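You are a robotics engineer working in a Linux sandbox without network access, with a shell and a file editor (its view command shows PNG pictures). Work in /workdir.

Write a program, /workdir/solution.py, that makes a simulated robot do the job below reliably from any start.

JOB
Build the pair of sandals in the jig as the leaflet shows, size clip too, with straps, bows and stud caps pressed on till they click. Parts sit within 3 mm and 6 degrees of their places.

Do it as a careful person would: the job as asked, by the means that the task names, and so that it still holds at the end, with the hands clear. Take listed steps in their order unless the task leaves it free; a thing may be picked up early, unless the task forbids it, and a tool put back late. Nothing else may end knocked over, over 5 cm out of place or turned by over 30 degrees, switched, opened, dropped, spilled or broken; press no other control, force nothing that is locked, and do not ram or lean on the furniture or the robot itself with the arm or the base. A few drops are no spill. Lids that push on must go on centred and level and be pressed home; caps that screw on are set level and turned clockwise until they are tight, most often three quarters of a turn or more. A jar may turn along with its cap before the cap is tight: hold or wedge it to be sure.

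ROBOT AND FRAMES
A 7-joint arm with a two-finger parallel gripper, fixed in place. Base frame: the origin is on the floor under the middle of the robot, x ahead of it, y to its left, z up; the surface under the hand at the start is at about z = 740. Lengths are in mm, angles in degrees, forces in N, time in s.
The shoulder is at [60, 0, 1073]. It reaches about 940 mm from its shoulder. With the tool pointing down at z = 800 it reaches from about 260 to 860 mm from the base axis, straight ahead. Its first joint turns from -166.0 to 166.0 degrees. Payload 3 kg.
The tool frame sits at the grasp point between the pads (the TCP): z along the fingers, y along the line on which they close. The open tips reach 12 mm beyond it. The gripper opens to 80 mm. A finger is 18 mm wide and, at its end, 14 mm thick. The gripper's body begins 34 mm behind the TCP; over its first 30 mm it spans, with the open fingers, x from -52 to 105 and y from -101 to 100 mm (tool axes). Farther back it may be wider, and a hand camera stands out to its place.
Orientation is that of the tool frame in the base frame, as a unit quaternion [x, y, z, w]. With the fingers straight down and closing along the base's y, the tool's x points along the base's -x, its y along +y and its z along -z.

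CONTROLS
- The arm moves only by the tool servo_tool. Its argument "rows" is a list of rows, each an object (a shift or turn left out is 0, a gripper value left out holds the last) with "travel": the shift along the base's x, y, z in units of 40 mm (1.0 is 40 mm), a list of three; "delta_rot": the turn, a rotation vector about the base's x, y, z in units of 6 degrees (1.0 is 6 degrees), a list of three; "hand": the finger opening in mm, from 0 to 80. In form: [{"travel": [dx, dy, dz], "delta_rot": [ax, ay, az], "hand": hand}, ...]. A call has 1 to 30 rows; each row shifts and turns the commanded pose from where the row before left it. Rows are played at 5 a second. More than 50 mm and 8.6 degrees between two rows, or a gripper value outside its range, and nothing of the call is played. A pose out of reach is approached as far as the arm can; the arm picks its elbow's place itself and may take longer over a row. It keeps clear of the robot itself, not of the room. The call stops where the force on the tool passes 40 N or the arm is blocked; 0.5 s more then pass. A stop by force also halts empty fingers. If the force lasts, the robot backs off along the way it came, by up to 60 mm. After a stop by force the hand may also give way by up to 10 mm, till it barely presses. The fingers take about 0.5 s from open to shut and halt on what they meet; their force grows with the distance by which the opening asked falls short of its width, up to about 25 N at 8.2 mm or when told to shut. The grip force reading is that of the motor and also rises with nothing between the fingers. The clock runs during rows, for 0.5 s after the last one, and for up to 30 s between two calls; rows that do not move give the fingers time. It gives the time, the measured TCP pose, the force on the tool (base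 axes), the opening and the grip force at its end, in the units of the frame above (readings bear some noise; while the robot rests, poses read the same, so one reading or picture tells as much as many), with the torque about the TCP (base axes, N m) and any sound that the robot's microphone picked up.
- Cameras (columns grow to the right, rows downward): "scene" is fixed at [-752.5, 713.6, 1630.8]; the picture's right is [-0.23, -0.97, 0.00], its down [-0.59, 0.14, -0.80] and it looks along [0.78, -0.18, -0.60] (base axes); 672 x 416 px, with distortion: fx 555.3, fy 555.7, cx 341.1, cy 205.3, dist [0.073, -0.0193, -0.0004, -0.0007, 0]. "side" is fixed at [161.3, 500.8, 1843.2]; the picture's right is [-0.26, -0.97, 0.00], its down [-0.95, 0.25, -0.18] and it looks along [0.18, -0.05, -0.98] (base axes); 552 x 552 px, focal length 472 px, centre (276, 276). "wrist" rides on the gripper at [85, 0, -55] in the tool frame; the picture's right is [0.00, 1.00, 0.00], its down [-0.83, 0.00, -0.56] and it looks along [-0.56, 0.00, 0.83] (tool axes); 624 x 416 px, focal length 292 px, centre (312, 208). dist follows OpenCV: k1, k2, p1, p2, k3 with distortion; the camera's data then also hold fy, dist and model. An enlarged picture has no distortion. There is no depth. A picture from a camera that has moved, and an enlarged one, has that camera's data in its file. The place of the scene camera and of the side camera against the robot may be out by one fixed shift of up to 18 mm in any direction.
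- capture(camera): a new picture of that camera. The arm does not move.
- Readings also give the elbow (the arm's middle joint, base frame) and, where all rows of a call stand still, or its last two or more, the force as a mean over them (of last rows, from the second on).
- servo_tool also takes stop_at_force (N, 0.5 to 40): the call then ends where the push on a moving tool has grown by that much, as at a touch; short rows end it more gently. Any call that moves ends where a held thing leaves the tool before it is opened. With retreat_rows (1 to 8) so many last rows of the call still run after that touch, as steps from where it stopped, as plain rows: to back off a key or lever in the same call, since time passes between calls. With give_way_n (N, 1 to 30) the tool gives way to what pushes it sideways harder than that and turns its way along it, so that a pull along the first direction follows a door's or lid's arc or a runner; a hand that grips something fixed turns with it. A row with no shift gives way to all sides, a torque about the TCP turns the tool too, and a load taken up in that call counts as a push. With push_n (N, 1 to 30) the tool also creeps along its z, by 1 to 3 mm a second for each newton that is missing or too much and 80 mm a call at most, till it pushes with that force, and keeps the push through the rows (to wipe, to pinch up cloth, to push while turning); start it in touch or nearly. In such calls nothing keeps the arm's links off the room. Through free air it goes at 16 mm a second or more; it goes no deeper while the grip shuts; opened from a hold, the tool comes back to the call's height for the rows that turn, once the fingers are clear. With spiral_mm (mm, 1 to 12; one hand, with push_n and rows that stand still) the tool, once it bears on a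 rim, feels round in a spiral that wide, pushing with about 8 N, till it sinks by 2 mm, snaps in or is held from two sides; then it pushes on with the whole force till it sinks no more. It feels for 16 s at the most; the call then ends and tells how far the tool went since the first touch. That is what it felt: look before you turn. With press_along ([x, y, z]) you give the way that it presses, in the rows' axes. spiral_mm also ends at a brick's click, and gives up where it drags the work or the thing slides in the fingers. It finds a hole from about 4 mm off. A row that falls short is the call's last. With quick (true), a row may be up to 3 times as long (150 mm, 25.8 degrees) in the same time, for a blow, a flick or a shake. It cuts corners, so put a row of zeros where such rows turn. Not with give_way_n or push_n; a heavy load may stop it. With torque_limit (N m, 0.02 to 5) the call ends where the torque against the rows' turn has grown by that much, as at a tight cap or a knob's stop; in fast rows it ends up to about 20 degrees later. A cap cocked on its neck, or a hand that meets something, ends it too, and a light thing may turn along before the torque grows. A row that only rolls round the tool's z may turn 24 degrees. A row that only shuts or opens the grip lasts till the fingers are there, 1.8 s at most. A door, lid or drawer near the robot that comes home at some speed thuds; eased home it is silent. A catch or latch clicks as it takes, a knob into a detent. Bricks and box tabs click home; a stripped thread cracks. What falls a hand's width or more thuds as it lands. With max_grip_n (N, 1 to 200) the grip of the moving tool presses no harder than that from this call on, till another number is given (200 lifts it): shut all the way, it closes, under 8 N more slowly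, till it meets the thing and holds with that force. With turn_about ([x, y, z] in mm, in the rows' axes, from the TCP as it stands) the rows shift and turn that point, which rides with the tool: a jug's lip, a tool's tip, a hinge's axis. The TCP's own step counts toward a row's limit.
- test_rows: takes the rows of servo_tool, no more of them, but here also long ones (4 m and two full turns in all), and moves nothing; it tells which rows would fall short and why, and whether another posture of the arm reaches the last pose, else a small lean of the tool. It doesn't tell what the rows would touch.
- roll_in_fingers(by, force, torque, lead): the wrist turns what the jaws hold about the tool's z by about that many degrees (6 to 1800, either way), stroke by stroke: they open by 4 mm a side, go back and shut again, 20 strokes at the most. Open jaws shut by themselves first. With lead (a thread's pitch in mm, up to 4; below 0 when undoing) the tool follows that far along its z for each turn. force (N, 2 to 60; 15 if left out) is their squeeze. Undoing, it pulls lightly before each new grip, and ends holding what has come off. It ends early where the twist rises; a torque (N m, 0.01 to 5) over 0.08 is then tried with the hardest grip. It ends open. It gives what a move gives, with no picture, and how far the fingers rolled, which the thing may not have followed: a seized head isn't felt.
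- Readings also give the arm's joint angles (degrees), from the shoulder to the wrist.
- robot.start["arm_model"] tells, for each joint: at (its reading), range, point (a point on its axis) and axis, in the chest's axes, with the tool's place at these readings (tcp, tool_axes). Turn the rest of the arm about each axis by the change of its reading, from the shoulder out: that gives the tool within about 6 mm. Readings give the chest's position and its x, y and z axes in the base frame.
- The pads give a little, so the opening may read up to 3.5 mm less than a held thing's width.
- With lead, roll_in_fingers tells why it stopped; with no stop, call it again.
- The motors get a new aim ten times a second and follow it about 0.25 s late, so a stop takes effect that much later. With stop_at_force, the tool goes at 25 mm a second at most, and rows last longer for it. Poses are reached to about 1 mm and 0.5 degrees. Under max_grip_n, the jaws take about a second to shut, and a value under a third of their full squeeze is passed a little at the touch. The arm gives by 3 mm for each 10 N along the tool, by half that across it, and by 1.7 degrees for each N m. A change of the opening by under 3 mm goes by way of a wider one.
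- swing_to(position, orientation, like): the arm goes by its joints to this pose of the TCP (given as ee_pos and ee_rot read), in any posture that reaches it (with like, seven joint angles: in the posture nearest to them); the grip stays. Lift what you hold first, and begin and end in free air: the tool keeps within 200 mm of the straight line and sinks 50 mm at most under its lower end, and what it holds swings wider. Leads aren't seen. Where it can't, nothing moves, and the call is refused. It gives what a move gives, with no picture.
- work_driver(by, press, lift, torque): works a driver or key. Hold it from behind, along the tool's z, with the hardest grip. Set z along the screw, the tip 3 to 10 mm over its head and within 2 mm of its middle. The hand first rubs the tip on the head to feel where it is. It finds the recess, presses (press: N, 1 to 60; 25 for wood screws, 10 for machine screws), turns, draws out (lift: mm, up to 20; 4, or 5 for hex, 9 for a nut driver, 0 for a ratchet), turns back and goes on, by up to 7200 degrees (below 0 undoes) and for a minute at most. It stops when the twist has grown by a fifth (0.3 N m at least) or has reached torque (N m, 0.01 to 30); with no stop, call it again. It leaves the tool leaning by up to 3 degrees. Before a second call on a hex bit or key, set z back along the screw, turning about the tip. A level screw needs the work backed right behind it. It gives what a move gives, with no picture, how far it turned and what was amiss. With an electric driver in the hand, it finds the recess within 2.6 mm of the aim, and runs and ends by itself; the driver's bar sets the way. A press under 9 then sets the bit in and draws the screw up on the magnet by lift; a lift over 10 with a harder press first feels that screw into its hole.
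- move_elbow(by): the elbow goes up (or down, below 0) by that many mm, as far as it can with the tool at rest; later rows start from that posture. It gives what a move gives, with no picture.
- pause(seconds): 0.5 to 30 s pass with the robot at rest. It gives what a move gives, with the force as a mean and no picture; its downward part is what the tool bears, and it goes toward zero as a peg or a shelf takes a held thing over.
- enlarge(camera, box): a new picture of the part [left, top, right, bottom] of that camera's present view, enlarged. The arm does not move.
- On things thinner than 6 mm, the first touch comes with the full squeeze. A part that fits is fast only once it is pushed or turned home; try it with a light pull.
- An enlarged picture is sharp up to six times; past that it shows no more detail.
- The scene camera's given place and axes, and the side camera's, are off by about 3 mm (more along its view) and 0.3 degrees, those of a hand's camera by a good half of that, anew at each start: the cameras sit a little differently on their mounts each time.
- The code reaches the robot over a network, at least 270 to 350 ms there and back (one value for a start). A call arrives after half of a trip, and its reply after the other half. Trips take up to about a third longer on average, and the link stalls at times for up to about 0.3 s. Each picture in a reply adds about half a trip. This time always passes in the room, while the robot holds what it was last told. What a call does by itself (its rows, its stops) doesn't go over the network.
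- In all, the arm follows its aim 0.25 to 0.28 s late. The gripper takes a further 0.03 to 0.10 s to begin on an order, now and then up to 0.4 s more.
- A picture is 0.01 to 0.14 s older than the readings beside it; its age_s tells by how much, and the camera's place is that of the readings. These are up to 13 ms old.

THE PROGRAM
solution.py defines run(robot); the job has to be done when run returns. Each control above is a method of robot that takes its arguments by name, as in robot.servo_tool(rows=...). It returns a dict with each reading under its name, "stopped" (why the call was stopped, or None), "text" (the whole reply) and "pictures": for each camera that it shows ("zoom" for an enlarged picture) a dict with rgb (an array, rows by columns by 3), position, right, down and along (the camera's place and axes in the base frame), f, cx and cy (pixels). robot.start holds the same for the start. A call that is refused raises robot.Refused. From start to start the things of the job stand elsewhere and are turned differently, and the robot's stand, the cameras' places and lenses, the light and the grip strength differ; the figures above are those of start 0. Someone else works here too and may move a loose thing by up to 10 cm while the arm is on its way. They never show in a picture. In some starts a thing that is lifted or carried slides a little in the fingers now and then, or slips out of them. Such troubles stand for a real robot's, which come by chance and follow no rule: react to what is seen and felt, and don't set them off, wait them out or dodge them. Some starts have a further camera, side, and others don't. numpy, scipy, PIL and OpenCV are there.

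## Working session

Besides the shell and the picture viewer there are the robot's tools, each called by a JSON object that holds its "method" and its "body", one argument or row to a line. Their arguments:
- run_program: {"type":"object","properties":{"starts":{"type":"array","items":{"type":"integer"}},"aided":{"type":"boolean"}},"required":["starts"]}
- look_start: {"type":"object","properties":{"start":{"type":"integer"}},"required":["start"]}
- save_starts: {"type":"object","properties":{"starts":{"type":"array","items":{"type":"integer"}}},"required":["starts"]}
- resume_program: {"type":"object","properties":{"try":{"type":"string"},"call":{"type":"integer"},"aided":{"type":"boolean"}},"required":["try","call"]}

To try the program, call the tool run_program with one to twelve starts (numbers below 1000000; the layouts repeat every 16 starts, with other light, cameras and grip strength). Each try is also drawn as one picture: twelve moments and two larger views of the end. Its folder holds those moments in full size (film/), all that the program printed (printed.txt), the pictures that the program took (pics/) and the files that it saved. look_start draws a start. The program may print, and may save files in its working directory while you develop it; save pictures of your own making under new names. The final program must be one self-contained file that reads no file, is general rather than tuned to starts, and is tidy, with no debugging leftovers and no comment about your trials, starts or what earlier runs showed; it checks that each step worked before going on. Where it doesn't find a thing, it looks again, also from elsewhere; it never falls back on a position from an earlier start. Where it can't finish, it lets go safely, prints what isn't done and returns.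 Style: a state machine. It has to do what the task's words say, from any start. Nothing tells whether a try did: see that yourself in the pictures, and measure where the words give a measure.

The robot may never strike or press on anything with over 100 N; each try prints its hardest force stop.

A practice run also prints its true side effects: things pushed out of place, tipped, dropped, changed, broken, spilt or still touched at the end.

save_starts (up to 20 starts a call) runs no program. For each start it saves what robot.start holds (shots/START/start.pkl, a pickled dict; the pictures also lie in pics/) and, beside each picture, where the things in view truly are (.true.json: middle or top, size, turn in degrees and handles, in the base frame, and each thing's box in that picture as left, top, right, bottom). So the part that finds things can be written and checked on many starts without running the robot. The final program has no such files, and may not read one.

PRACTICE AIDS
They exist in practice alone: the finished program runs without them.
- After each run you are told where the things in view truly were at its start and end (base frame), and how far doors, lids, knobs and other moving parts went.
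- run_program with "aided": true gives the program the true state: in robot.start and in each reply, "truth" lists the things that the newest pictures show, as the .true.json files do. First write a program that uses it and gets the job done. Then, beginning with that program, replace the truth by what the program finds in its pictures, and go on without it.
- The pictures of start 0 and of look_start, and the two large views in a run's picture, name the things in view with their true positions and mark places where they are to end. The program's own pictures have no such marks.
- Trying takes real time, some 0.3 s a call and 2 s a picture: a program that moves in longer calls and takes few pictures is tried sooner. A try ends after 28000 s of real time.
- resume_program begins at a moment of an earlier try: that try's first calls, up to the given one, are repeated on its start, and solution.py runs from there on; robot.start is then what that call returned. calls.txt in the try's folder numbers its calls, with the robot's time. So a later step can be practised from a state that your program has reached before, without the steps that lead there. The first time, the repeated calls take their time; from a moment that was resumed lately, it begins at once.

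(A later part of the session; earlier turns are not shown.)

```bash
cd /workdir && cat src/b_vision.py
```

```text
# ---------------------------------------------------------------- pictures

CAMERA = pose((85, 0, -55), np.array([(0, 1, 0), unit(np.array([-125., 0, -85])), unit(np.array([-85., 0, 125]))]).T)


class Eye:
    """What is learnt about the hand camera: how it sits on its mount, and how the table looks to it."""

    def __init__(self):
        self.mount = np.eye(4)
        self.table_colour = None


class View:
    """One picture of the hand camera."""

    def __init__(self, picture, eye, opening):
        self.rgb, self.eye, self.opening, self.focal = picture['rgb'], eye, opening, picture['f']
        self.size = np.array(self.rgb.shape[1::-1])
        self.middle = np.array([picture['cx'], picture['cy']]) - .5
        self.given = pose(picture['position'], np.array([picture[k] for k in ('right', 'down', 'along')]).T)
        self.tool = self.given @ inv(CAMERA)
        self.layers = {}

    @property
    def camera(self):
        return self.given @ self.eye.mount

    def project(self, points):
        camera = self.camera
        local = (points - camera[:3, 3]) @ camera[:3, :3]
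        return local[..., :2] / np.maximum(local[..., 2:], 5) * self.focal + self.middle

    def grain(self, point):
        """Millimetres for each pixel at a point."""
        camera = self.camera
        return max((point - camera[:3, 3]) @ camera[:3, 2], 20) / self.focal

    def on_level(self, pixels, z):
        """Where the rays through the pixels meet a level plane."""
        camera = self.camera
        rays = np.insert((np.asarray(pixels, float) - self.middle) / self.focal, 2, 1, axis=-1) @ camera[:3, :3].T
        return camera[:3, 3] + rays * (z - camera[2, 3]) / np.minimum(rays[..., 2:], -.05)

    def cover(self, solids):
        """The mask of what the solids hide."""
        mask, to_camera = np.zeros(self.rgb.shape[:2], np.uint8), inv(self.camera)
        for solid in solids:
            local = apply(to_camera, solid)
            ahead = local[:, 2] > 10
            if not ahead.all():
                front, back = local[ahead][:, None], local[~ahead]
                cuts = front + (back - front) * (front[..., 2:] - 10) / (front - back)[..., 2:]
                local = np.vstack([local[ahead], *cuts])
            if len(local):
                pixels = np.round((local[:, :2] / local[:, 2:] * self.focal + self.middle) * 16)
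                cv2.fillConvexPoly(mask, cv2.convexHull(pixels.astype(np.int32)), 1, shift=4)
        return mask

    def clear_of(self, solids=(), fingers=True):
        """The mask of where neither the fingers nor the solids are in the way."""
        hand = [apply(self.tool, solid) for solid in finger_solids(self.opening)] if fingers else []
        mask = 1 - cv2.dilate(self.cover(hand + list(solids)), np.ones((7, 7), np.uint8))
        mask[:3], mask[-3:], mask[:, :3], mask[:, -3:] = 0, 0, 0, 0
        return mask

    def layer(self, name):
        """A picture that is worked out from this one: the likeness to a colour, or one of its sources."""
        if name not in self.layers:
            self.layers[name] = self.make_layer(name)
        return self.layers[name]

    def make_layer(self, name):
        if name == 'open':
            return self.clear_of()
        if name == 'balanced':
            return cv2.GaussianBlur((self.rgb / self.eye.table_colour).astype(np.float32), (0, 0), .7) + .05
        red, green, blue = cv2.split(self.layer('balanced'))
        if name == 'lightness':
            return np.log(red + green)
        a, b = np.log(red / green), np.log(blue / green)
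        margins = {
            'table': lambda: [(.11 - abs(b - a + .01)) / .03, (.07 - abs(a + b)) / .03, (green - .5) / .1],
            'teal': lambda: [(-.17 - a) / .05, (-.09 - a - b) / .05, (b + .08) / .05, (green - .45) / .1],
            'white': lambda: [(b - a - .1 * green + .025) / .03, (a + .16) / .03, (green - .45) / .1,
                              (.1 - a - b) / .04],
            'cork': lambda: [(a - b - .2) / .08, (.16 - abs(1.4 * a + b)) / .06],
            'rose': lambda: [(a + b - .11) / .05, (a - .05) / .04, (.42 - a) / .08],
            'magenta': lambda: [(a + b - .5) / .12, (b - .08) / .06],
            'gold': lambda: [(-.22 - b - 1.6 * a) / .1, (a + .12) / .05],
            'black': lambda: [(.43 + .5 * np.clip(b - a, -.4, .1) + 2 * np.clip(b - a - .1, 0, .2) - green) / .08,
                              (red + blue - 2 * green + .06) / .03],
        }[name]()
        margin = np.minimum.reduce(margins)
        if name == 'black':
            thin_lines = cv2.morphologyEx(self.layer('lightness'), cv2.MORPH_BLACKHAT, np.ones((7, 7), np.uint8))
            margin = np.maximum(margin, (thin_lines - .3) / .1)
        return np.clip(.5 + .5 * margin, 0, 1)

    def spots(self, colour, grain):
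        """The mask of a colour, less the areas that are too broad for a part of that colour."""
        def disc(size):
            return cv2.getStructuringElement(cv2.MORPH_RECT, (int(size / grain) | 1,) * 2)

        if colour == 'pit':
            dark = cv2.morphologyEx(self.layer('lightness'), cv2.MORPH_BLACKHAT, disc(9)) > .4
            _, labels, stats, _ = cv2.connectedComponentsWithStats(dark.astype(np.uint8))
            small = (stats[:, 2:4].max(1) * grain < 18) & (stats[:, 4] * grain ** 2 > 6)
            return (small[labels] & dark).astype(np.uint8)
        mask = (self.layer(colour) > .5).astype(np.uint8)
        broad = cv2.morphologyEx(mask, cv2.MORPH_OPEN, disc(30 if colour in ('black', 'gold') else 200),
                                 borderType=cv2.BORDER_CONSTANT, borderValue=0)
        return mask & (1 - cv2.dilate(broad, disc(6)))


def sample(image, pixels, smooth=True):
    """The values of an image at pixel places of any shape; zero outside it."""
    flat = pixels.reshape(-1, 2).astype(np.float32)
    padded = np.resize(flat, (len(flat) // 512 + 1, 512, 2))
    values = cv2.remap(image, padded, None, cv2.INTER_LINEAR if smooth else cv2.INTER_NEAREST)
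    return values.reshape((-1,) + image.shape[2:])[:len(flat)].reshape(pixels.shape[:-1] + image.shape[2:])


# ---------------------------------------------------------------- fitting outlines

SHINY = ('gold', 'magenta')
Edges = namedtuple('Edges', 'points normals offsets found trust')
Match = namedtuple('Match', 'score shape frame')


def dots_along(view, starts, ends, outward, count):
    """Evenly spaced points on edges, their pixels, their outward normals in the picture and their edge's number."""
    first, last = view.project(starts), view.project(ends)
    length = norm(last - first, axis=1) + 1e-9
    total = np.cumsum(length)
    spacing = max(1.5, length.sum() / count)
    at = np.arange(spacing / 2, length.sum(), spacing)
    edge = np.searchsorted(total, at).clip(0, len(total) - 1)
    points = ends[edge] + (starts - ends)[edge] * ((total[edge] - at) / length[edge])[:, None]
    pixels = view.project(points)
    normals = unit(last - first)[edge, ::-1] * (1, -1)
    normals *= np.sign(dot(normals, view.project(points + .1 * outward[edge]) - pixels))[:, None]
    return points, pixels, normals, edge


def find_edges(view, pixels, normals, reach, colour, sheen):
    """How far along each normal the colour ends, and whether it does. It may pale over a breadth of sheen pixels."""
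    step = max(.5, reach / 14)
    lag = int(round(2 / step)) or 1
    count = int(reach / step) + 1
    along = np.arange(-count - lag, count + lag + 1) * step
    places = pixels[:, None] + normals[:, None] * along[:, None]
    layer = view.layer('lightness' if colour == 'pit' else colour)
    likeness = [sample(layer, places - normals[:, None] * inward) for inward in np.linspace(0, sheen, 4 if sheen else 1)]
    drop = np.clip(np.max(likeness, 0)[:, :-2 * lag] - likeness[0][:, 2 * lag:], 0, .6)
    tint = sample(view.layer('balanced'), places) + 1e-3
    tint = tint / tint.sum(-1, keepdims=True) if colour in SHINY else tint ** 2
    slope = norm(ndimage.gaussian_filter1d(tint, max(.7 / step, .6), axis=1, order=1), axis=-1)[:, lag:-lag]
    along = along[lag:-lag]
    strength = drop * slope
    best = (strength ** .5 * np.exp(-.7 * (along / reach) ** 2))[:, 1:-1].argmax(1) + 1
    before, peak, after = (strength[np.arange(len(best)), best + k] for k in (-1, 0, 1))
    between = np.clip(.5 * (before - after) / np.minimum(before - 2 * peak + after, -1e-9), -1, 1)
    return along[best] + step * between, drop[np.arange(len(best)), best] > .25


def trace(shape, frame, view, clear, reach):
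    """Compares a shape's outline, and the rims on its top, with a picture."""
    eye = apply(inv(frame), view.camera[:3, 3])
    sight = unit(eye - shape.creases[:, 0])
    facing = dot(shape.creases[:, 2:], sight[:, None])
    outline = facing[:, 0] * facing[:, 1] < 0
    if len(shape.brinks):
        outline &= shape.creases[:, :2, 2].min(1) > 0
    brinks = shape.brinks[dot(shape.brinks[:, 2], unit(eye - shape.brinks[:, 0])) > .1]
    rims = shape.rims[unit(eye - shape.rims[:, 0]) @ shape.rim_face > .2]
    creases, squareness = shape.creases[outline], facing[outline].max(1)
    glossy = np.clip((squareness - .15) / .2, .1, 1) if shape.colour == 'black' else np.ones(len(creases))
    groups = [(creases, unit(creases[:, 2] + creases[:, 3]), glossy, shape.colour, True),
              (rims, rims[:, 2], np.full(len(rims), 1.5), shape.rim_colour, False),
              (brinks, brinks[:, 2], np.full(len(brinks), .4), 'pit', False)]
    grain = view.grain(shape.middle(frame))
    reach = max(2., reach / grain)
    parts = [Edges(np.zeros((0, 3)), np.zeros((0, 2)), np.zeros(0), np.zeros(0, bool), np.zeros(0))]
    for edges, outward, trust, colour, is_outline in groups:
        if not len(edges):
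            continue
        points, pixels, normals, edge = dots_along(view, apply(frame, edges[:, 0]), apply(frame, edges[:, 1]),
                                                   outward @ frame[:3, :3].T, 200 + 20 * len(shape.solids))
        keep = sample(clear, pixels, False) > 0
        if is_outline and keep.any():
            body = view.cover(shape.placed(frame))
            keep &= (sample(body, pixels + 1.6 * normals, False) | sample(body, pixels + 3 * normals, False)) == 0
        if keep.any():
            offsets, found = find_edges(view, pixels[keep], normals[keep], reach, colour, 2.4 / grain * (colour in SHINY))
            parts.append(Edges(points[keep], normals[keep], offsets, found, trust[edge[keep]]))
    return Edges(*map(np.concatenate, zip(*parts)))


def edge_slopes(view, edges, pivot):
    """How each edge point moves along its normal, in pixels, for a shift and for a turn about the pivot."""
    camera = view.camera
    local = (edges.points - camera[:3, 3]) @ camera[:3, :3]
    depth = local[:, 2:]
    slope = np.c_[edges.normals, -dot(edges.normals, local[:, :2] / depth)] * view.focal / depth @ camera[:3, :3].T
    return np.c_[slope, np.radians(np.cross(edges.points - pivot, slope))]


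def robust_step(slopes, misses, weights, scale, stiffness, gone):
    """One least-squares step that discounts outliers and is drawn back toward the start."""
    step = np.zeros(slopes.shape[1])
    for widening in (2, 1, 1):
        w = weights / (1 + ((misses - slopes @ step) / (scale * widening)) ** 2)
        step = np.linalg.solve(slopes.T * w @ slopes + np.diag(stiffness), slopes.T @ (w * misses) - stiffness * gone)
    return step


def refine(shape, frame, views, spread, reach=4., clear=None, axes=np.eye(3)):
    """Fits a pose to pictures. spread is how far it may be off, along and about the given axes."""
    clear = clear or [view.layer('open') for view in views]
    stiffness, gone = 1 / np.square(np.array(spread, float)), np.zeros(6)
    both = np.kron(np.eye(2), axes)
    score = 0.
    for span in [*reach * .6 ** np.arange(max(1, np.log(reach / .7) / .51)), .8, .8]:
        pivot, rows = shape.middle(frame), []
        for view, mask in zip(views, clear):
            edges, grain = trace(shape, frame, view, mask, span), view.grain(pivot)
            noise = np.full(len(edges.trust), .12 + .3 * grain)
            share = edges.trust * min(1, 40 / max(len(noise), 1))
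            rows.append((edge_slopes(view, edges, pivot) @ both * grain, edges.offsets * grain, edges.found, share, noise))
        slopes, misses, found, share, noise = map(np.concatenate, zip(*rows))
        if found.sum() < 8:
            return Match(0., shape, frame)
        step = robust_step(slopes, misses, found * share / noise ** 2, np.maximum(noise, span / 4), stiffness, gone)
        gone += step
        move = both @ step
        frame = pose(move[:3]) @ about(pivot, turn(*move[3:])) @ frame
        agrees = found * np.exp(-.5 * ((misses - slopes @ step) / (2 * noise)) ** 2)
        score = agrees @ share / (share.sum() + 2)
    return Match(score, shape, frame)


def shading(match, views):
    """How well the faces that are turned up are the bright ones in the pictures, from -1 to 1."""
    shape, agreement = match.shape, []
    for view in views:
        eye = apply(inv(match.frame), view.camera[:3, 3])
        rays = shape.fine_skin - eye
        nearest, upness = np.full(len(rays), np.inf), np.zeros(len(rays))
        for planes in shape.planes:
            closing = rays @ planes[:, :3].T
            reach = -(planes[:, :3] @ eye + planes[:, 3]) / closing
            enters, leaves = np.where(closing < 0, reach, 0), np.where(closing > 0, reach, np.inf)
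            hit = enters.max(1) < np.minimum(leaves.min(1), nearest)
            nearest[hit], upness[hit] = enters[hit].max(1), planes[enters[hit].argmax(1), :3] @ match.frame[2, :3]
        lightness = sample(view.layer('lightness'), view.project(apply(match.frame, shape.fine_skin)))
        agreement.append(unit(upness - upness.mean()) @ unit(lightness - lightness.mean()))
    return np.mean(agreement)


def calibrate(eye, jig, views):
    """Fits the jig's pose and the camera's place on its mount to pictures of the jig."""
    stiffness = 1 / np.square([30, 30, 30, .2, .2, 10, 4, 4, 4, .5, .5, .5])
    gone = np.zeros(12)
    for span in (8, 5, 3, 2, 1, 1, 1):
        rows = []
        for view in views:
            edges, grain = trace(JIG, jig, view, view.layer('open'), span), view.grain(jig[:3, 3])
            camera = view.camera
            own = -edge_slopes(view, edges, camera[:3, 3]) @ np.kron(np.eye(2), camera[:3, :3])
            slopes = np.c_[edge_slopes(view, edges, jig[:3, 3]), own] * grain
            rows.append((slopes, edges.offsets * grain, edges.found / (.15 + .3 * grain) ** 2))
        step = robust_step(*map(np.concatenate, zip(*rows)), span / 4, stiffness, gone)
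        gone += step
        jig = pose(step[:3]) @ about(jig[:3, 3], turn(*step[3:6])) @ jig
        eye.mount = eye.mount @ pose(step[6:9]) @ turn(*step[9:])
    return jig


# ---------------------------------------------------------------- finding things

LEVEL = (20, 20, 4, .2, .2, 30)
FREE = (20, 20, 10, 20, 20, 30)


def find_jig(view, table):
    """The best match for the jig in one picture, or None."""
    mask = cv2.morphologyEx((view.layer('teal') > .5).astype(np.uint8), cv2.MORPH_OPEN, np.ones((3, 3), np.uint8))
    matches = []
    for contour in cv2.findContours(mask, cv2.RETR_EXTERNAL, cv2.CHAIN_APPROX_SIMPLE)[0]:
        plan = view.on_level(contour[:, 0], table + JIG_TOP)[:, :2]
        (x, y), sides, angle = cv2.minAreaRect(plan.astype(np.float32))
        if min(sides) > .7 * JIG_HALF and 1.3 * JIG_HALF < max(sides) < 3 * JIG_HALF:
            matches += [refine(JIG, shift(x, y, table) @ turn(z=angle + quarter), [view], (30, 30, 20, .1, .1, 10), 10)
                        for quarter in range(0, 360, 90)]
    return max(matches, key=lambda match: match.score, default=None)


class Search:
    """Looks for parts in a set of pictures, in whatever way they lie."""

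    def __init__(self, views, bench, known=()):
        self.views, self.bench, self.table, self.known = views, bench, bench.table, known
        self.masks, self.fields, self.clears = {}, {}, {}

    def clear(self, view):
        if view not in self.clears:
            self.clears[view] = view.clear_of([*self.known, *self.bench.screens])
        return self.clears[view]

    def mask(self, view, colour):
        if (view, colour) not in self.masks:
            grain = view.grain(view.on_level(view.size / 2, self.table + 20))
            self.masks[view, colour] = view.spots(colour, grain) & self.clear(view)
        return self.masks[view, colour]

    def field(self, view, colour):
        """For each pixel: how far the colour is, that distance's slopes, and whether the pixel is in the clear."""
        if (view, colour) not in self.fields:
            clear = self.clear(view)
            gap = cv2.distanceTransform(clear & (1 - self.mask(view, colour)), cv2.DIST_L2, 5)
            down, right = np.gradient(cv2.GaussianBlur(gap, (0, 0), 1))
            self.fields[view, colour] = np.dstack([gap, right, down, clear])
        return self.fields[view, colour]

    def seeing(self, point):
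        views = [view for view in self.views if sample(self.clear(view), view.project(point), False)]
        return sorted(views, key=lambda view: norm(view.camera[:3, 3] - point))[:4]

    def seeds(self, shape):
        """Places where the pictures agree on a patch of the shape's colour and size, the strongest first."""
        bench = self.bench
        x, y = bench.x[::2, ::2], bench.y[::2, ::2]
        pitted = len(shape.probes) > 1
        blur = .35 * shape.radius / (2 * bench.CELL)
        lifts = (10, 28) if shape.side else (7, 22, 40)
        places = np.array([apply(bench.jig, np.dstack([x, y, np.full_like(x, lift)])) for lift in lifts])
        shown, seen = np.zeros((2,) + places.shape[:3], np.float32)
        for view in self.views:
            pixels = view.project(places)
            mask = self.mask(view, shape.colour) & bench.backdrop(view)
            shown += sample(widen(mask, 2) & self.mask(view, 'pit') if pitted else mask, pixels, False)
            seen += sample(self.clear(view), pixels, False)
        share = shown / np.maximum(seen, 1) * bench.usable[::2, ::2] * (abs(x) < bench.WORK_HALF)
        patch = np.array([cv2.GaussianBlur(level, (0, 0), 1.2 if pitted else blur) for level in share])
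        if pitted:
            patch = self.pattern_of(np.tanh(patch / .08), shape.probes[-1][1][::4] - shape.centre)
        reach = int(2 * blur) | 3
        peaks = patch == ndimage.maximum_filter(patch, (5 if shape.small or shape.side else 1, reach, reach))
        peaks &= patch > (.5 if pitted else .1)
        return places[peaks][np.argsort(-patch[peaks])[:30]]

    def pattern_of(self, levels, points):
        """For each cell, how well the plans show all the points round it, in their best turn."""
        best = np.zeros_like(levels)
        for turned in apply(turn(z=np.arange(0, 360, 10)), points):
            cells = np.round(turned[:, 1::-1] / (2 * self.bench.CELL)).astype(int)
            best = np.maximum(best, sum(np.roll(levels, -cell, (1, 2)) for cell in cells) / len(cells))
        return best

    def draw_in(self, shape, frames, views, spread):
        """Pulls many guesses at once into the shape's colour; gives them and how far off they remain."""
        stiffness = 1 / np.square(np.array(spread, float))
        for slack in (12, 8, 6, 4, 3, 2, 2, 1.5, 1.5):
            pivots = shape.middle(frames)
            matrix, pull = np.tile(np.diag(stiffness + .02), (len(frames), 1, 1)), np.zeros((len(frames), 6))
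            cost, count = np.full(len(frames), 12.), np.full(len(frames), 3.)
            for colour, probes in shape.probes:
                points = apply(frames, probes)
                for view in views:
                    camera = view.camera
                    pixels = view.project(points)
                    field = sample(self.field(view, colour), pixels)
                    gap = field[..., 0] * view.grain(pivots.mean(0))
                    slope = np.dstack([field[..., 1:3], -dot(field[..., 1:3], pixels - view.middle) / view.focal])
                    slope = slope @ camera[:3, :3].T
                    slope = np.dstack([slope, np.radians(np.cross(points - pivots[:, None], slope))])
                    weighted = np.swapaxes(slope / (1 + (gap[..., None] / slack) ** 2), 1, 2)
                    matrix += weighted @ slope
                    pull -= (weighted @ gap[..., None])[..., 0]
                    cost += np.minimum(gap, 4).sum(1)
                    count += field[..., 3].sum(1)
            step = np.linalg.solve(matrix, pull[..., None])[..., 0]
            step[:, 3:5] *= spread[3] > 1
            frames = pose(step[:, :3]) @ about(pivots, turn(*step[:, 3:].T)) @ frames
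        return frames, cost / count + np.maximum(self.table - 3 - shape.bottom(frames), 0) * .1

    def guesses(self, shape, seed):
        """The shape in each of its ways to rest, turned all round, at a seed."""
        frames = []
        for rest in shape.rests:
            upright = abs(rest[2, 2]) > .99
            turns = np.arange(0, 360 / (len(shape.twins) if upright else 1), 30 if shape.small else 20)
            turned = turn(z=turns) @ rest
            turned = pose(seed - shape.centroid(turned)) @ turned
            frames.append(shift(z=np.maximum(self.table - shape.bottom(turned), 0)) @ turned)
        return np.concatenate(frames)

    def match(self, shape, seed, tries, last_seen=()):
        """The pose of the shape, near a seed, that fits the pictures best."""
        best, views = Match(0., shape, np.eye(4)), self.seeing(seed)
        if not views:
            return best
        clear = [self.clear(view) for view in views]
        frames = np.array([*self.guesses(shape, seed), *last_seen])
        for spread, handicap in ((LEVEL, 0), (FREE, .12 if shape.small else .04)):
            frames, costs = self.draw_in(shape, frames, views, spread)
            costs += np.linspace(0, .05, len(costs))
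            tried = []
            for k in np.argsort(costs):
                if len(tried) == tries or costs[k] > min(2.2, costs.min() + .5):
                    break
                if all(shape.apart(frames[k], other)[1] > 14 for other in tried):
                    tried.append(frames[k])
                    found = refine(shape, frames[k], views, spread, 3, clear)
                    score = found.score - handicap - self.unrest(found)
                    if shape.colour == 'gold' and score > .2:
                        score += .4 * (shading(found, views) - .4)
                    if score > best.score:
                        best = found._replace(score=score)
        return best

    def unrest(self, match):
        """A handicap for a match that could not lie so or, if it is small, hovers."""
        if not self.bench.bears(match):
            return 1
        lift = match.shape.bottom(match.frame) - self.table
        gap = abs(lift - self.bench.LEVELS).min() if match.shape.small else -lift
        slack = .7 + min(view.grain(match.frame[:3, 3]) for view in self.views)
        return .08 * np.clip(gap - slack, 0, 2)

    def confirms(self, part):
        """Whether a part still lies as it did."""
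        views = self.seeing(part.middle)
        clear = [self.clear(view) for view in views]
        return bool(views) and refine(part.shape, part.frame, views, [.6] * 6, 1.5, clear).score > .55

    def find(self, shapes, found):
        """Matches for shapes of one colour all over the bench, no two in one place, nor where one was found before."""
        matches = [self.match(shape, seed, 3) for seed in self.seeds(shapes[0]) for shape in shapes]
        kept = []
        for match in sorted(matches, key=lambda match: -match.score):
            if match.score > .3 and not any(overlap(match, other) for other in [*found, *kept]):
                kept.append(match)
        return kept


def overlap(one, other):
    """Whether two matches claim the same thing."""
    gap = norm(one.shape.middle(one.frame) - other.shape.middle(other.frame))
    return gap < min(.45 * (one.shape.radius + other.shape.radius), 30)
```

```bash
cd /workdir && cat src/d_hand.py; cat dev/drop.py; cat dev/t_ng.py
```

```text
# ---------------------------------------------------------------- the hand

class Trouble(Exception):
    """A move did not go as it should."""


class Blocked(Trouble):
    """The hand, or what it holds, came down on something."""


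class Hand:
    """Moves the tool and takes pictures; poses are kept in the frame of the hand camera's readings."""

    STILL = {'travel': [0, 0, 0]}
    GIVE = np.array([.15, .15, .4])  # mm for each newton

    def __init__(self, robot):
        self.robot, self.eye, self.arm = robot, Eye(), Arm(robot.start)
        self.offset, self.twist, self.pictures = np.zeros(3), np.zeros(3), 0
        self.held_width, self.snaps, self.pops, self.popped_at = None, 0, 0, np.zeros(3)
        self.note(robot.start)
        self.lens = self.register(robot.start['pictures']['wrist'])

    def note(self, reading):
        self.reading, self.opening = reading, reading['grip_width']
        self.measured = pose(reading['ee_pos'], Rotation.from_quat(reading['ee_rot']).as_matrix())
        self.frame = pose(self.offset) @ about(self.measured[:3, 3], turn(*self.twist)) @ self.measured

    def listen(self, reply):
        """Counts the parts that are heard to click home and to come loose."""
        sounds = str(reply.get('heard'))
        self.snaps += sounds.count('snap')
        self.pops += sounds.count('pop')
        if 'pop' in sounds:
            self.popped_at = self.frame[:3, 3]
        return reply

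    def register(self, picture):
        view = View(picture, self.eye, self.opening)
        self.pictures += 1
        gain = max(1 / self.pictures, .12)
        self.offset += gain * (view.tool[:3, 3] - self.measured[:3, 3] - self.offset)
        self.twist += gain * (turn_between(self.measured, view.tool) - self.twist)
        self.frame = view.tool
        return view

    def look(self, point=None, radius=None):
        """A picture; of just the surroundings of a point, if one is given."""
        size = self.lens.size
        middle, half = size / 2, size / 2
        if point is not None:
            local = apply(inv(self.frame @ CAMERA @ self.eye.mount), point)
            depth = max(local[2], 20)
            half = half * np.clip(self.lens.focal * radius * norm(local) / depth ** 2 / half[1], 1 / 6, 1)
            middle = np.clip(local[:2] / depth * self.lens.focal + self.lens.middle, half, size - half)
        frame = np.round(np.r_[middle - half, middle + half]).astype(int).tolist()
        return self.register(self.listen(self.robot.enlarge(camera='wrist', box=frame))['pictures']['zoom'])

    def play(self, rows, **options):
        self.note(self.listen(self.robot.servo_tool(rows=rows, **options)))
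        if self.held_width and self.opening < .5 * self.held_width:
            self.held_width = None
            raise Trouble('the part slipped from the fingers')
        return self.reading['stopped']

    def rows(self, frames):
        """Rows from the present pose through the frames, in whole millimetres as the arm takes them."""
        frames = np.array([self.frame, *frames])
        steps = np.diff(np.round(frames[:, :3, 3] - frames[0, :3, 3]), axis=0)
        return [{'travel': (step / 40).tolist(), 'delta_rot': (angle / 6).tolist()}
                for step, angle in zip(steps, turn_between(frames[:-1], frames[1:]))]

    def follow(self, corners, step=38., guard=None):
        """Goes straight from pose to pose. With a guard, tells whether that much force ended the move."""
        frames = [self.frame]
        for corner in corners:
            start = frames[-1]
            travel, angle = corner[:3, 3] - start[:3, 3], turn_between(start, corner)
            count = int(np.ceil(max(norm(travel) / step, norm(angle) / 7.5, 1)))
            share = np.arange(1, count + 1)[:, None] / count
            frames += list(pose(share * travel) @ about(start[:3, 3], turn(*(share * angle).T)) @ start)
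        frames = frames[1:] + frames[-1:]
        for first in range(0, len(frames), 30):
            if not self.near(frames[first], 46, 8.5):
                raise Trouble('the arm fell short')
            if self.play(self.rows(frames[first:first + 30]), **({'stop_at_force': guard} if guard else {})):
                if guard:
                    return True
                self.play([self.STILL] * 2)
                raise Trouble('the arm was stopped')
        return False

    def near(self, goal, distance, angle):
        return (abs(goal[:3, 3] - self.frame[:3, 3]).max() < distance
                and abs(turn_between(self.frame, goal)).max() < angle)

    def settle(self, goal):
        """Comes as near to a pose close by as the arm's steps allow."""
        for attempt in range(3):
            if self.near(goal, .55 + .12 * attempt, .3 + .08 * attempt):
                break
            self.follow([goal], 10)
        if not self.near(goal, 2, 1.5):
            raise Trouble('the arm fell short')

    def travel(self, goal, terrain, load=None):
        """Goes up, over everything and down to the goal."""
        path = self.arm.sweep(self.frame, goal)
        floor = path[:, 2, 3] + terrain.lift_to_pass(path, load)
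        line = np.linspace(max(path[0, 2, 3], floor[0]), max(path[-1, 2, 3], floor[-1]), len(path))
        heights = np.maximum(line, ndimage.maximum_filter1d(floor, 3))
        path[:, 2, 3] = np.minimum(np.maximum.accumulate(heights), np.maximum.accumulate(heights[::-1])[::-1])
        rise = [path[0]] * 2 if path[0, 2, 3] > self.frame[2, 3] + 1 else []
        self.follow([*rise, *path[1:]])
        if not self.near(path[-1], 12, 6):
            raise Trouble('the arm fell short')
        self.raise_elbow()
        if path[-1, 2, 3] > goal[2, 3] + 1 and self.follow([goal], 5, guard=6):
            raise Blocked('something is in the way')

    def raise_elbow(self):
        """Brings the elbow back up if it has wandered to one side."""
        sideways = unit(np.cross(UP, self.arm.posture(self.frame).wrist[:3, 3] - self.arm.shoulder))
        if abs(sideways @ (self.reading['elbow'] - self.arm.shoulder)) > 90:
            self.note(self.listen(self.robot.move_elbow(by=100)))

    def close_in(self, goal):
        """Creeps to a pose close by, and tells whether it got there before meeting anything."""
        for _ in range(3):
            if self.follow([goal], 1, guard=5) or self.near(goal, 1.3, 1):
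                break
        return self.near(goal, 2.2, 1.5)

    def can_reach(self, goal):
        """Asks the robot whether it gets to the goal by way of a pose above it."""
        path = self.arm.sweep(shift(z=max(goal[2, 3] + 70 - self.frame[2, 3], 0)) @ self.frame, shift(z=70) @ goal)
        path = path[np.unique(np.linspace(0, len(path) - 1, 12).astype(int))]
        try:
            return 'would fall short' not in self.robot.test_rows(rows=self.rows([*path, goal]))
        except self.robot.Refused:
            return False

    def spread(self, opening):
        self.held_width = None
        if abs(opening - self.opening) > 3:
            self.play([{'hand': float(opening)}, self.STILL])

    def pinch(self, width):
        """Shuts the fingers and tells whether something of that width is between them."""
        self.play([{'hand': 0}, self.STILL, self.STILL])
        self.held_width = width if -4 < self.opening - width < 2.5 else None
        return bool(self.held_width)

    def at_height(self, z):
        return shift(z=z - self.frame[2, 3]) @ self.frame

    def push(self, force, circling=False):
        """Pushes down evenly, if need be circling till the part sinks, then takes the push off."""
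        options = {'spiral_mm': 3, 'stop_at_force': 20} if circling else {}
        self.play([self.STILL] * (3 if circling else 6), push_n=force, press_along=[0, 0, -1], **options)
        felt = np.array(self.reading['wrist_force'])
        if norm(felt) > 3:
            self.play([{'travel': (felt * self.GIVE / 40).tolist()}, self.STILL])

    def drag(self, way, force):
        """Bears down on something and draws it along."""
        strokes = self.rows(pose(np.linspace(0, way, 4 + int(norm(way) / 4))) @ self.frame)
        self.play([self.STILL] * 2 + strokes + [self.STILL] * 2, push_n=force, press_along=[0, 0, -1], stop_at_force=12)

    def rise(self, height, step=12., guard=None):
        return self.follow([pose(way_out(self.frame) * height) @ self.frame], step, guard)

    def aiming(self, camera, bearing, pitch):
        """Tool poses that put the camera at a place; a pitch of 34 degrees has it look straight down."""
        tools = turn(z=bearing) @ DOWN @ turn(y=pitch)
        return pose(camera - apply(tools, CAMERA[:3, 3])) @ tools

    def within_reach(self, tool):
        """The pose, drawn toward easy reach as far as is needed."""
        offset = (tool[:3, 3] - self.arm.shoulder) * (1, 1, 0)
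        tools = pose(np.outer(np.linspace(0, 1, 30), 500 * unit(offset) - offset)) @ tool
        return tools[np.argmax(self.arm.strain(tools) < 4)]

    def viewpoints(self, point, radius, count, terrain, variant=0):
        """Tool poses that show a point well, from directions as different as can be."""
        distance = 165 + .8 * radius + 15 * (variant % 3)
        around, slant, pitch, spin = grid(np.arange(0, 360, 30) + 11 * variant, (12, 24, 36, 46), (-12, 0, 15, 30),
                                          (-70, -35, 0, 35, 70))
        bearing = self.arm.bearing(point)
        sights = (turn(z=bearing + around) @ turn(y=slant))[:, :3, 2]
        tools = self.aiming(point + distance * sights, bearing + spin, pitch)
        x, y, z = apply(inv(tools @ CAMERA), point).T
        margin = radius / distance
        costs = self.arm.strain(tools) + ((slant - 34) / 10) ** 2 + abs(spin) / 50 + pitch ** 2 / 900
        good = np.isfinite(costs) & (abs(x / z) < 1 - margin) & (y / z > margin - .68) & (y / z < .25 - .7 * margin)
        good[good] = terrain.lift_to_pass(tools[good]) < 0
        tools, sights = tools[good], sights[good]
        costs = costs[good] + 6 * terrain.hides(point, point + distance * sights)
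        chosen = []
        for _ in range(min(count, len(tools))):
            last = chosen[-1] if chosen else self.frame
            best = np.argmin(costs + norm(turn_between(tools, last), axis=1) / 60)
            chosen.append(tools[best])
            costs = costs + 14 * np.exp(-(norm(sights - sights[best], axis=1) / .7) ** 2)
        return chosen

_rng=np.random.default_rng(int(abs(robot.start['ee_pos'][0])*10+abs(robot.start['ee_pos'][1])*1000+robot.start['pictures']['wrist']['rgb'].sum()%1000))
_todo={int(k) for k in _rng.choice(DROP_STEPS,DROP_N,replace=False)}; say('DROPS',sorted(_todo))
_armed=[False]; _play=Hand.play; _carry=Builder.carry_to
def carry_to(s,tool):
    k=STEPS.index(s.step) if 0 else [i for i,t in enumerate(STEPS) if t is s.step][0]
    _armed[0]=k in _todo and s.part.shape is s.step.shape and k+1
    try: return _carry(s,tool)
    finally: _armed[0]=False
def play(s,rows,**o):
    if _armed[0] and len(rows)>3 and not o:
        _todo.discard(_armed[0]-1); _armed[0]=False; k=int(_rng.integers(0,len(rows)))
        rows=[dict(r) for r in (rows+[s.STILL]*3)[:k+2]]; rows[k]['hand']=float(s.opening+9); say('!! DROP at row',k)
        w,s.held_width=s.held_width,None; _play(s,rows); s.held_width=w
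        return _play(s,[{'hand':0},s.STILL,s.STILL])
    return _play(s,rows,**o)
Hand.play=play; Builder.carry_to=carry_to
from u import *
ims=[]
for a in sys.argv[1:]:
    r,c=a.split(':'); L=Log(r); b=L.builder(int(c),'PICK'); b.bench.__dict__.setdefault('rails',[]); P=b.planner(); p=b.part; J=b.bench.to_jig; t=time.time()
    G=P.any_grips(p.frame); w=P.lay_down(G,p.frame); t1=time.time(); sh=P.shove(p.frame)
    print(a,_nm(p.shape),_p(J@p.frame),'any',len(G),'direct',len(P.direct_grips(p.frame)),'stops',len(P.stops),'lay',w and (round(w.cost),p.shape.holds.index(w.grip.hold),_p(J@P.stops[w.stop])),'%.0fs'%(t1-t),'shove',sh and (_f(apply(J,sh[0][:3,3]),0),_f(J[:3,:3]@sh[0][:3,2]),_f(J[:3,:3]@sh[1],0)),'%.0fs'%(time.time()-t1))
    im=hmap(P.terrain)
    for q in b.bench.cells(apply(p.frame,p.shape.skin)).astype(int): im[-1-q[1],q[0]]=255
    if sh:
        q=b.bench.cells(np.array([sh[0][:3,3],sh[0][:3,3]+sh[1]])).astype(int); q[:,1]=len(im)-1-q[:,1]; cv2.arrowedLine(im,tuple(q[0].tolist()),tuple(q[1].tolist()),(0,0,255),1)
    q=b.bench.cells(p.middle); ims.append(cv2.getRectSubPix(im,(150,130),(q[0],len(im)-q[1])))
mont(ims,min(4,len(ims)),size=(375,325))
```

```bash
cd /workdir && cat dev/u.py | head -80; cat dev/ed.py; cat dev/t_ng2.py; cat src/z_debug.py | head -140
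```

```text
import sys,pickle,time
sys.path.insert(0,'/workdir/dev')
from core import *
from mont import mont
np.set_printoptions(suppress=True,precision=2,linewidth=170)
def ypr(T): return Rotation.from_matrix(T[:3,:3]).as_euler('ZXY',degrees=True)
def draw(view,items,reach=1.5,g=.75,clear=None):
    im=(255*(view.rgb[...,::-1]/255)**g).astype(np.uint8)
    for shape,T in items:
        e=trace(shape,T,view,view.layer('open') if clear is None else clear,reach)
        uv=np.round(view.project(e.points)).astype(int).clip(0,view.size-1);gr=view.grain(shape.middle(T))
        ok=e.found&(abs(e.offsets*gr)<2*(.12+.3*gr))
        im[uv[ok,1],uv[ok,0]]=(0,255,0);im[uv[~ok,1],uv[~ok,0]]=(0,0,255)
        if gr<.5: im[uv[ok,1],uv[ok,0]-1]=(0,255,0);im[uv[~ok,1],uv[~ok,0]-1]=(0,0,255)
    return im
import glob,warnings
warnings.simplefilter('ignore')
SH={(s.name,s.side):s for f in FAMILIES for s in f}
class Log:
    def __init__(s,d):
        s.d=glob.glob(f'/workdir/runs/{d}')[0];s.E=[];f=open(s.d+'/log.pkl','rb')
        while 1:
            try: s.E.append(pickle.load(f))
            except Exception: break
        s.states=[e for e in s.E if e['kind']=='state'];s.eye=Eye();s.eye.mount=s.states[-1]['mount'];s.eye.table_colour=s.states[-1]['colour']
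        s.raw=[e for e in s.E if e['kind']=='view'];s.start=s.E[0]['start'];s.arm=Arm(s.start);s.jig=s.states[-1]['jig']
    def view(s,n):
        e=s.raw[n];return View({**e['pic'],'rgb':cv2.imdecode(e['pic']['rgb'],1)},s.eye,e['opening'])
    def state(s,call,name=None): return [e for e in s.states if e['call']<=call and name in(None,e['name'])][-1]
    def builder(s,call,name=None):
        e=s.state(call,name)
        if 'frozen' in e:
            b=_thaw(s.E,[k for k,x in enumerate(s.E) if x is e][0]);b.e=e;b.hand.can_reach=lambda T:True;return b
        b=Builder.__new__(Builder);b.bench=Bench(e['jig']);B=[x for x in s.E if x['kind']=='bench' and x['call']<=call]
        if B: b.bench.fixed=B[-1]['fixed'].astype(np.float32);b.bench.usable=B[-1]['usable']
        b.loose=[Part(SH[n,sd],T,su) for n,sd,T,su in e['parts'][0]];b.built={(SH[n,sd],k):Part(SH[n,sd],T) for n,sd,T,k in e['parts'][1]}
        if e['part']:
            b.part=next((p for p in [*b.loose,*b.built.values()] if np.allclose(p.frame,e['part'][2])),Part(SH[e['part'][:2]],e['part'][2]))
        b.in_hand=e['in_hand'];b.hold=e['hold'] and Hold(*e['hold']);b.e=e;return b

def hmap(T,box=None,pts=()):
    im=cv2.applyColorMap(np.clip(T.exact*2.2,0,255).astype(np.uint8),cv2.COLORMAP_JET);im[T.bench.usable==0]//=2
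    for p in pts: cv2.circle(im,tuple(T.bench.cells(p).astype(int).tolist()),8,(255,255,255))
    return im[::-1].copy()
__all__=[k for k in globals() if not k.startswith("__")]
def sub(f,a,b):
    import glob
    f=glob.glob('/workdir/src/'+f+'_*.py')[0]
    s=open(f).read();assert s.count(a)==1,(f,a,s.count(a));open(f,'w').write(s.replace(a,b))
def between(f,a,b,new):
    import glob
    f=glob.glob('/workdir/src/'+f+'_*.py')[0]
    s=open(f).read();assert s.count(a)==1,(f,a,s.count(a));i=s.index(a);j=s.index(b,i+len(a)) if b else len(s);open(f,'w').write(s[:i]+new+s[j:])
from u import *
r,c=sys.argv[1].split(':'); L=Log(r); b=L.builder(int(c),'PICK'); P=b.planner(); p=b.part; T=P.terrain
tools=(p.frame@p.shape.twins)[:,None]@P.grasps
for n,h in enumerate(p.shape.holds):
    t=tools[:,P.numbers==n].reshape(-1,4,4); t=t[np.isfinite(lean_cost(t))]
    if not len(t): continue
    st=P.arm.strain(t); f=T.depth(T.tight,t,T.fingers(h.width+7,h.opening+1))+h.gap; bo=T.depth(T.roomy,t,BODY_SKIN)+4; fo=T.forearm_depth(t)+4
    k=np.argsort(np.maximum.reduce([f,bo,fo])+100*np.isinf(st))[0]
    print(h,'strain',st[k].round(1),'fing',f[k].round(1),'body',bo[k].round(1),'fore',fo[k].round(1),'z',b.bench.to_jig[:3,:3]@t[k][:3,2],'x',b.bench.to_jig[:3,:3]@t[k][:3,0])
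if len(sys.argv)>2:
    n=int(sys.argv[2]); h=p.shape.holds[n]; t=tools[0,P.numbers==n][::3]; t=t[np.isfinite(lean_cost(t))][::2]
    st=P.arm.strain(t); f=T.depth(T.tight,t,T.fingers(h.width+7,h.opening+1))+h.gap; bo=T.depth(T.roomy,t,BODY_SKIN)+4; fo=T.forearm_depth(t)+4
    for k in range(len(t)): print('strain',st[k].round(1),'fing',f[k].round(1),'body',bo[k].round(1),'z',b.bench.to_jig[:3,:3]@t[k][:3,2],'x',b.bench.to_jig[:3,:3]@t[k][:3,0],_f([x[k] for x in P.arm.posture(t)[1:]],0))
    print(P.arm.roll_range)


# ======== debug wrapper (development only)
import pickle as _pk, time as _tm, traceback as _tb, os as _os
np.set_printoptions(suppress=True,precision=2,linewidth=200)
def _f(v,n=1): return ','.join('%g'%(round(float(x),n)+0.) for x in np.ravel(v))
def _ypr(T):
    import warnings
    with warnings.catch_warnings():
        warnings.simplefilter('ignore'); return Rotation.from_matrix(T[:3,:3]).as_euler('ZXY',degrees=True)
def _p(T): return f'{_f(T[:3,3])}/{_f(_ypr(T))}'
def _d(T): return f'{_f(T[:3,3])}/{_f(turn_between(np.eye(4),T))}'
def _nm(sh): return sh.name[:4]+{-1:'L',1:'R',None:''}[sh.side]
_SH=[JIG]+[s for f in FAMILIES for s in f]
class _P(_pk.Pickler):
    def persistent_id(s,o):
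        if isinstance(o,Shape): return ('shape',_SH.index(o))
        if isinstance(o,Bench): return ('bench',0)
        if isinstance(o,(Terrain,Planner)) or type(o).__name__=='Proxy': return ('none',0)
        if isinstance(o,np.ndarray) and o.size>5000: return ('none',0)
        if isinstance(o,type) and globals().get(o.__name__) is o and o.__module__==Shape.__module__: return ('class',o.__name__)
def _freeze(b):
    import io; f=io.BytesIO(); r=b.hand.reading; b.hand.reading=None
    try: _P(f).dump(b)
    finally: b.hand.reading=r
    return f.getvalue()
def _thaw(E,k):
    import io
    e=E[k]; bench=None
    if e['jig'] is not None:
        bench=Bench(e['jig']); B=[x for x in E[:k] if x['kind']=='bench']
        if B: bench.__dict__.update({a:(v.astype(np.float32) if getattr(v,'dtype',0)==np.float16 else v) for a,v in B[-1].items() if a not in('kind','call')})
    class U(_pk.Unpickler):
        def persistent_load(s,p): return _SH[p[1]] if p[0]=='shape' else bench if p[0]=='bench' else globals()[p[1]] if p[0]=='class' else None
    return U(io.BytesIO(e['frozen'])).load()
def _load(d):
    E=[]; f=open(d+'/log.pkl','rb')
    while 1:
        try: E.append(_pk.load(f))
        except Exception: return E
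RESUME=EXPERIMENT=None
def run(robot):
    global RESUME,EXPERIMENT
    cv2.setNumThreads(1)
    out=open('out.txt','w'); log=open('log.pkl','wb'); t0=_tm.time(); G=globals(); N=dict(call=0,view=0,truth=robot.start.get('truth'))
    def say(*a): print(*a,file=out); out.flush()
    G['say']=say
    def dump(kind,**k): _pk.dump(dict(kind=kind,call=N['call'],**k),log); log.flush()
    class Proxy:
        start=robot.start; Refused=robot.Refused
        def __getattr__(s,n):
            def f(**k):
                r=getattr(robot,n)(**k); N['call']+=1
                if r.get('truth') and n=='enlarge': N['truth']=r['truth']
                if n!='servo_tool' and r.get('heard'): say('    !! heard in',n,r['heard'])
                if n=='servo_tool':
                    known={'stops so far','stopped','text','clock','ee_pos','ee_rot','wrist_force','mean force','ft_torque','grip_width','grasp_force','joint angles','elbow',"joints allow a turn about the tool's z of",'chest position','chest axes','truth','pictures'}
                    ex={a[:28]:str(b)[:110] for a,b in r.items() if a not in known and 'changed by as much' not in str(b) and b!='snap'}
                    if ex or norm(r['wrist_force'])>14: say('    c%d'%N['call'],'spiral '+' '.join(v[:38] for v in ex.values()) if 'spiral_mm' in k else ex,'F',_f(r['wrist_force']),'w',r['grip_width'])
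                    dump('move',rows=k,read={a:b for a,b in r.items() if a not in('pictures','truth','text')})
                if n=='move_elbow': say('    elbow',N['call'],_f(N['q'],0),'->',_f(r['joint angles'],0),_f(r['elbow'],0),r['stopped'])
                if 'joint angles' in r: N['q']=r['joint angles']+r['elbow']
                if n=='test_rows' and 'would fall short' in r: say('    test_rows',r['would fall short'].split('(',1)[-1][:90])
                return r
            return f
    def wrap_(cls,name,after=None,before=None):
        f=getattr(cls,name)
        def g(s,*a,**k):
            x=before(s,*a,**k) if before else None
            r=f(s,*a,**k)
            if after: after(s,r,x,*a,**k)
            return r
        setattr(cls,name,g)
    def tr(b,shape,T):
        if not N['truth']: return ''
        c=shape.middle(T)-b.hand.offset; t=min(N['truth'],key=lambda t:norm(t['centre']-c)+1000*(shape.name not in t['name'])); d=t['centre']-c
        return f"TRUTH d={_f(d)} yaw {t['yaw']} tilt {t['tilt']}" if (norm(d)>2.2 or abs(t['tilt']-norm(tipping(UP,T[:3,2])))>4) and not(shape is CAP and norm(d)>40) else ''
    for st in State:
        if st is State.DONE: continue
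        def before(s,st=st):
            if st is not State.CHOOSE: say(f"[c{N['call']} v{N['view']}] {st.name}",*([s.step and describe(s.step),'|',s.part and s.part.shape.name,'try',s.tries,f'{_tm.time()-t0:.0f}s'] if st is State.LOCATE else []))
            dump('state',name=st.name,frozen=_freeze(s),jig=s.bench and s.bench.jig,mount=s.hand.eye.mount,colour=s.hand.eye.table_colour,view=N['view'],offset=s.hand.offset); R.clear(); N.pop('m',0)
        def after(s,r,x,st=st):
            if st is State.CALIBRATE: say('  jig',_p(s.bench.jig),'mount',_p(s.hand.eye.mount),s.hand.eye.table_colour)
            if st is State.SURVEY:
                say('  '+' '.join(f'{_nm(p.shape)}({_f(apply(s.bench.to_jig,p.middle),0)})'+(f't{norm(tipping(UP,p.frame[:3,2])):.0f}' if p.frame[2,2]<.98 else '') for p in s.loose),'NO LEAFLET'*(s.bench.leaflet is None))
                dump('bench',**{a:(v.astype(np.float16) if getattr(v,'dtype',0)==np.float32 else v) for a,v in s.bench.__dict__.items() if a not in 'xy'})
            if st is State.LOCATE: say('  ->',_nm(s.part.shape),_p(s.bench.to_jig@s.part.frame),N.pop('m',''),tr(s,s.part.shape,s.part.frame))
        wrap_(Builder,st.name.lower(),after,before)
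    def seen(s,v,x,pic):
        dump('view',n=N['view'],pic={k:(cv2.imencode('.png',a)[1] if k=='rgb' else a) for k,a in pic.items()},opening=s.opening,truth=N['truth']); N['view']+=1
    wrap_(Hand,'register',seen)
    wrap_(Search,'match',lambda s,r,x,sh,*a:N.__setitem__('m',(N.get('m','') if len(s.views)<6 else '')+(f' {_nm(sh)}:{r.score:.2f}' if len(s.views)<6 else '')))
    def chosen(s,r,x,*a):
        g=r[0]; say('  grip',g and (f'cost {g.cost:.0f} hold {s.shape.holds.index(g.hold)} pad {_f(apply(inv(g.grasp),g.hold.point)[::2],0)} lean {norm(tipping(-UP,g.tool[:3,2])):.0f} strain {s.arm.strain(g.tool):.0f}'),'' if r[1] else 'VIA','%.0fs'%(_tm.time()-x))
    wrap_(Planner,'choose',chosen,lambda *a:_tm.time())
    wrap_(Planner,'shove',lambda s,r,x,*a:say('!! shove',r and (_f(apply(s.terrain.bench.to_jig,r[0][:3,3]),0),_f(s.terrain.bench.to_jig[:3,:3]@r[1],0))))
    _ref=G['refine']; R=[]
    def refine_(*a,**k):
        m=_ref(*a,**k); R.append(m); del R[:-30]; return m
    G['refine']=refine_
    def inh(s,r,x,*a):
        sh=s.part.shape; d,t=sh.middle(s.in_hand)-sh.middle(x),turn_between(x,s.in_hand); q=tr(s,sh,s.hand.frame@s.in_hand); best=max([m.score for m in R]+[0])
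        if q or best<.4 or norm(d)>1.2 or norm(t)>2.5: say(f"  v{N['view']-1} in hand {R[0].score:.2f}/{best:.2f} moved {_f(d)}/{_f(t)} w",s.hand.opening,q)
        dump('inhand',view=N['view']-1,before=x,after=s.in_hand,shape=_SH.index(sh),score=best)
    wrap_(Builder,'measure_in_hand',inh,lambda s,*a:(R.clear(),s.in_hand)[1])
    def off(s): T=s.hand.frame@s.in_hand; return _d(inv(s.part.shape.twin_nearest(s.seat(s.step),T))@T)
    G['off']=off
    def pressed(s,r,x,*a): say(f'  press {r}',f'{s.hand.snaps}-{s.hand.pops}','aim',x,'end',off(s))
    wrap_(Builder,'press_in',pressed,lambda s,*a:off(s)); wrap_(Builder,'set_on',pressed,lambda s,*a:off(s))
    def verified(s,r,x):
        o=[]
        for m in R:
            st=min((t for t in STEPS if t.shape is m.shape),key=lambda t:norm(s.seat(t)[:3,3]-m.frame[:3,3])); ref=s.bench.jig@POCKET[st.side]@shift(z=dict(o=0,m=7,f=19)[m.shape.name[0]]) if m.shape.side else s.seat(st); o.append(f'{_nm(m.shape)} {m.score:.2f} {_d(inv(ref)@m.frame)}')
        say('  seen',' | '.join(o[:1]+o[1:][-1:]))
    wrap_(Builder,'verify',verified)
    wrap_(Builder,'press_on',lambda s,r,x,p:say('  press_on',_nm(p.shape),_f(apply(inv(p.frame),s.hand.frame[:3,3])-(0,0,42)),f'{s.hand.snaps}-{s.hand.pops}'))
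    def report_(*w):
        say('!!',*w)
        if 'Not done' in w[0] or 'built' in w[0]: print(*w)
    G['report']=report_
    #EXTRA
    try:
        if RESUME:
            E=_load('/workdir/runs/'+RESUME[0]); k=[k for k,e in enumerate(E) if e['kind']=='state' and e['call']==RESUME[1]][RESUME[2] if len(RESUME)>2 else -1]
            dump('start',start=E[0]['start']); N['call']=RESUME[1]
            for x in [x for x in E[:k] if x['kind']=='bench'][-1:]: dump(**{a:v for a,v in x.items() if a!='call'})
            v=next(e for e in E if e['kind']=='view'); Proxy.start={**E[0]['start'],'pictures':{'wrist':{**v['pic'],'rgb':cv2.imdecode(v['pic']['rgb'],1)}}}
            b=Builder(Proxy()); old=_thaw(E,k); fresh=b.hand; fresh.__dict__.update({a:v for a,v in old.hand.__dict__.items() if a not in('robot','arm')})
            b.__dict__.update({a:v for a,v in old.__dict__.items() if a not in('robot','hand')}); T=fresh.frame; fresh.note(robot.start); fresh.frame=T
            EXPERIMENT(b,robot) if EXPERIMENT else b.run(State[E[k]['name']])
        else:
            dump('start',start={k:v for k,v in robot.start.items() if k!='pictures'})
            Builder(Proxy()).run(State.FIND_JIG)
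    except Exception: say(_tb.format_exc()); print(_tb.format_exc()[-600:])
    say('end %.0fs calls %d'%(_tm.time()-t0,N['call']))
```

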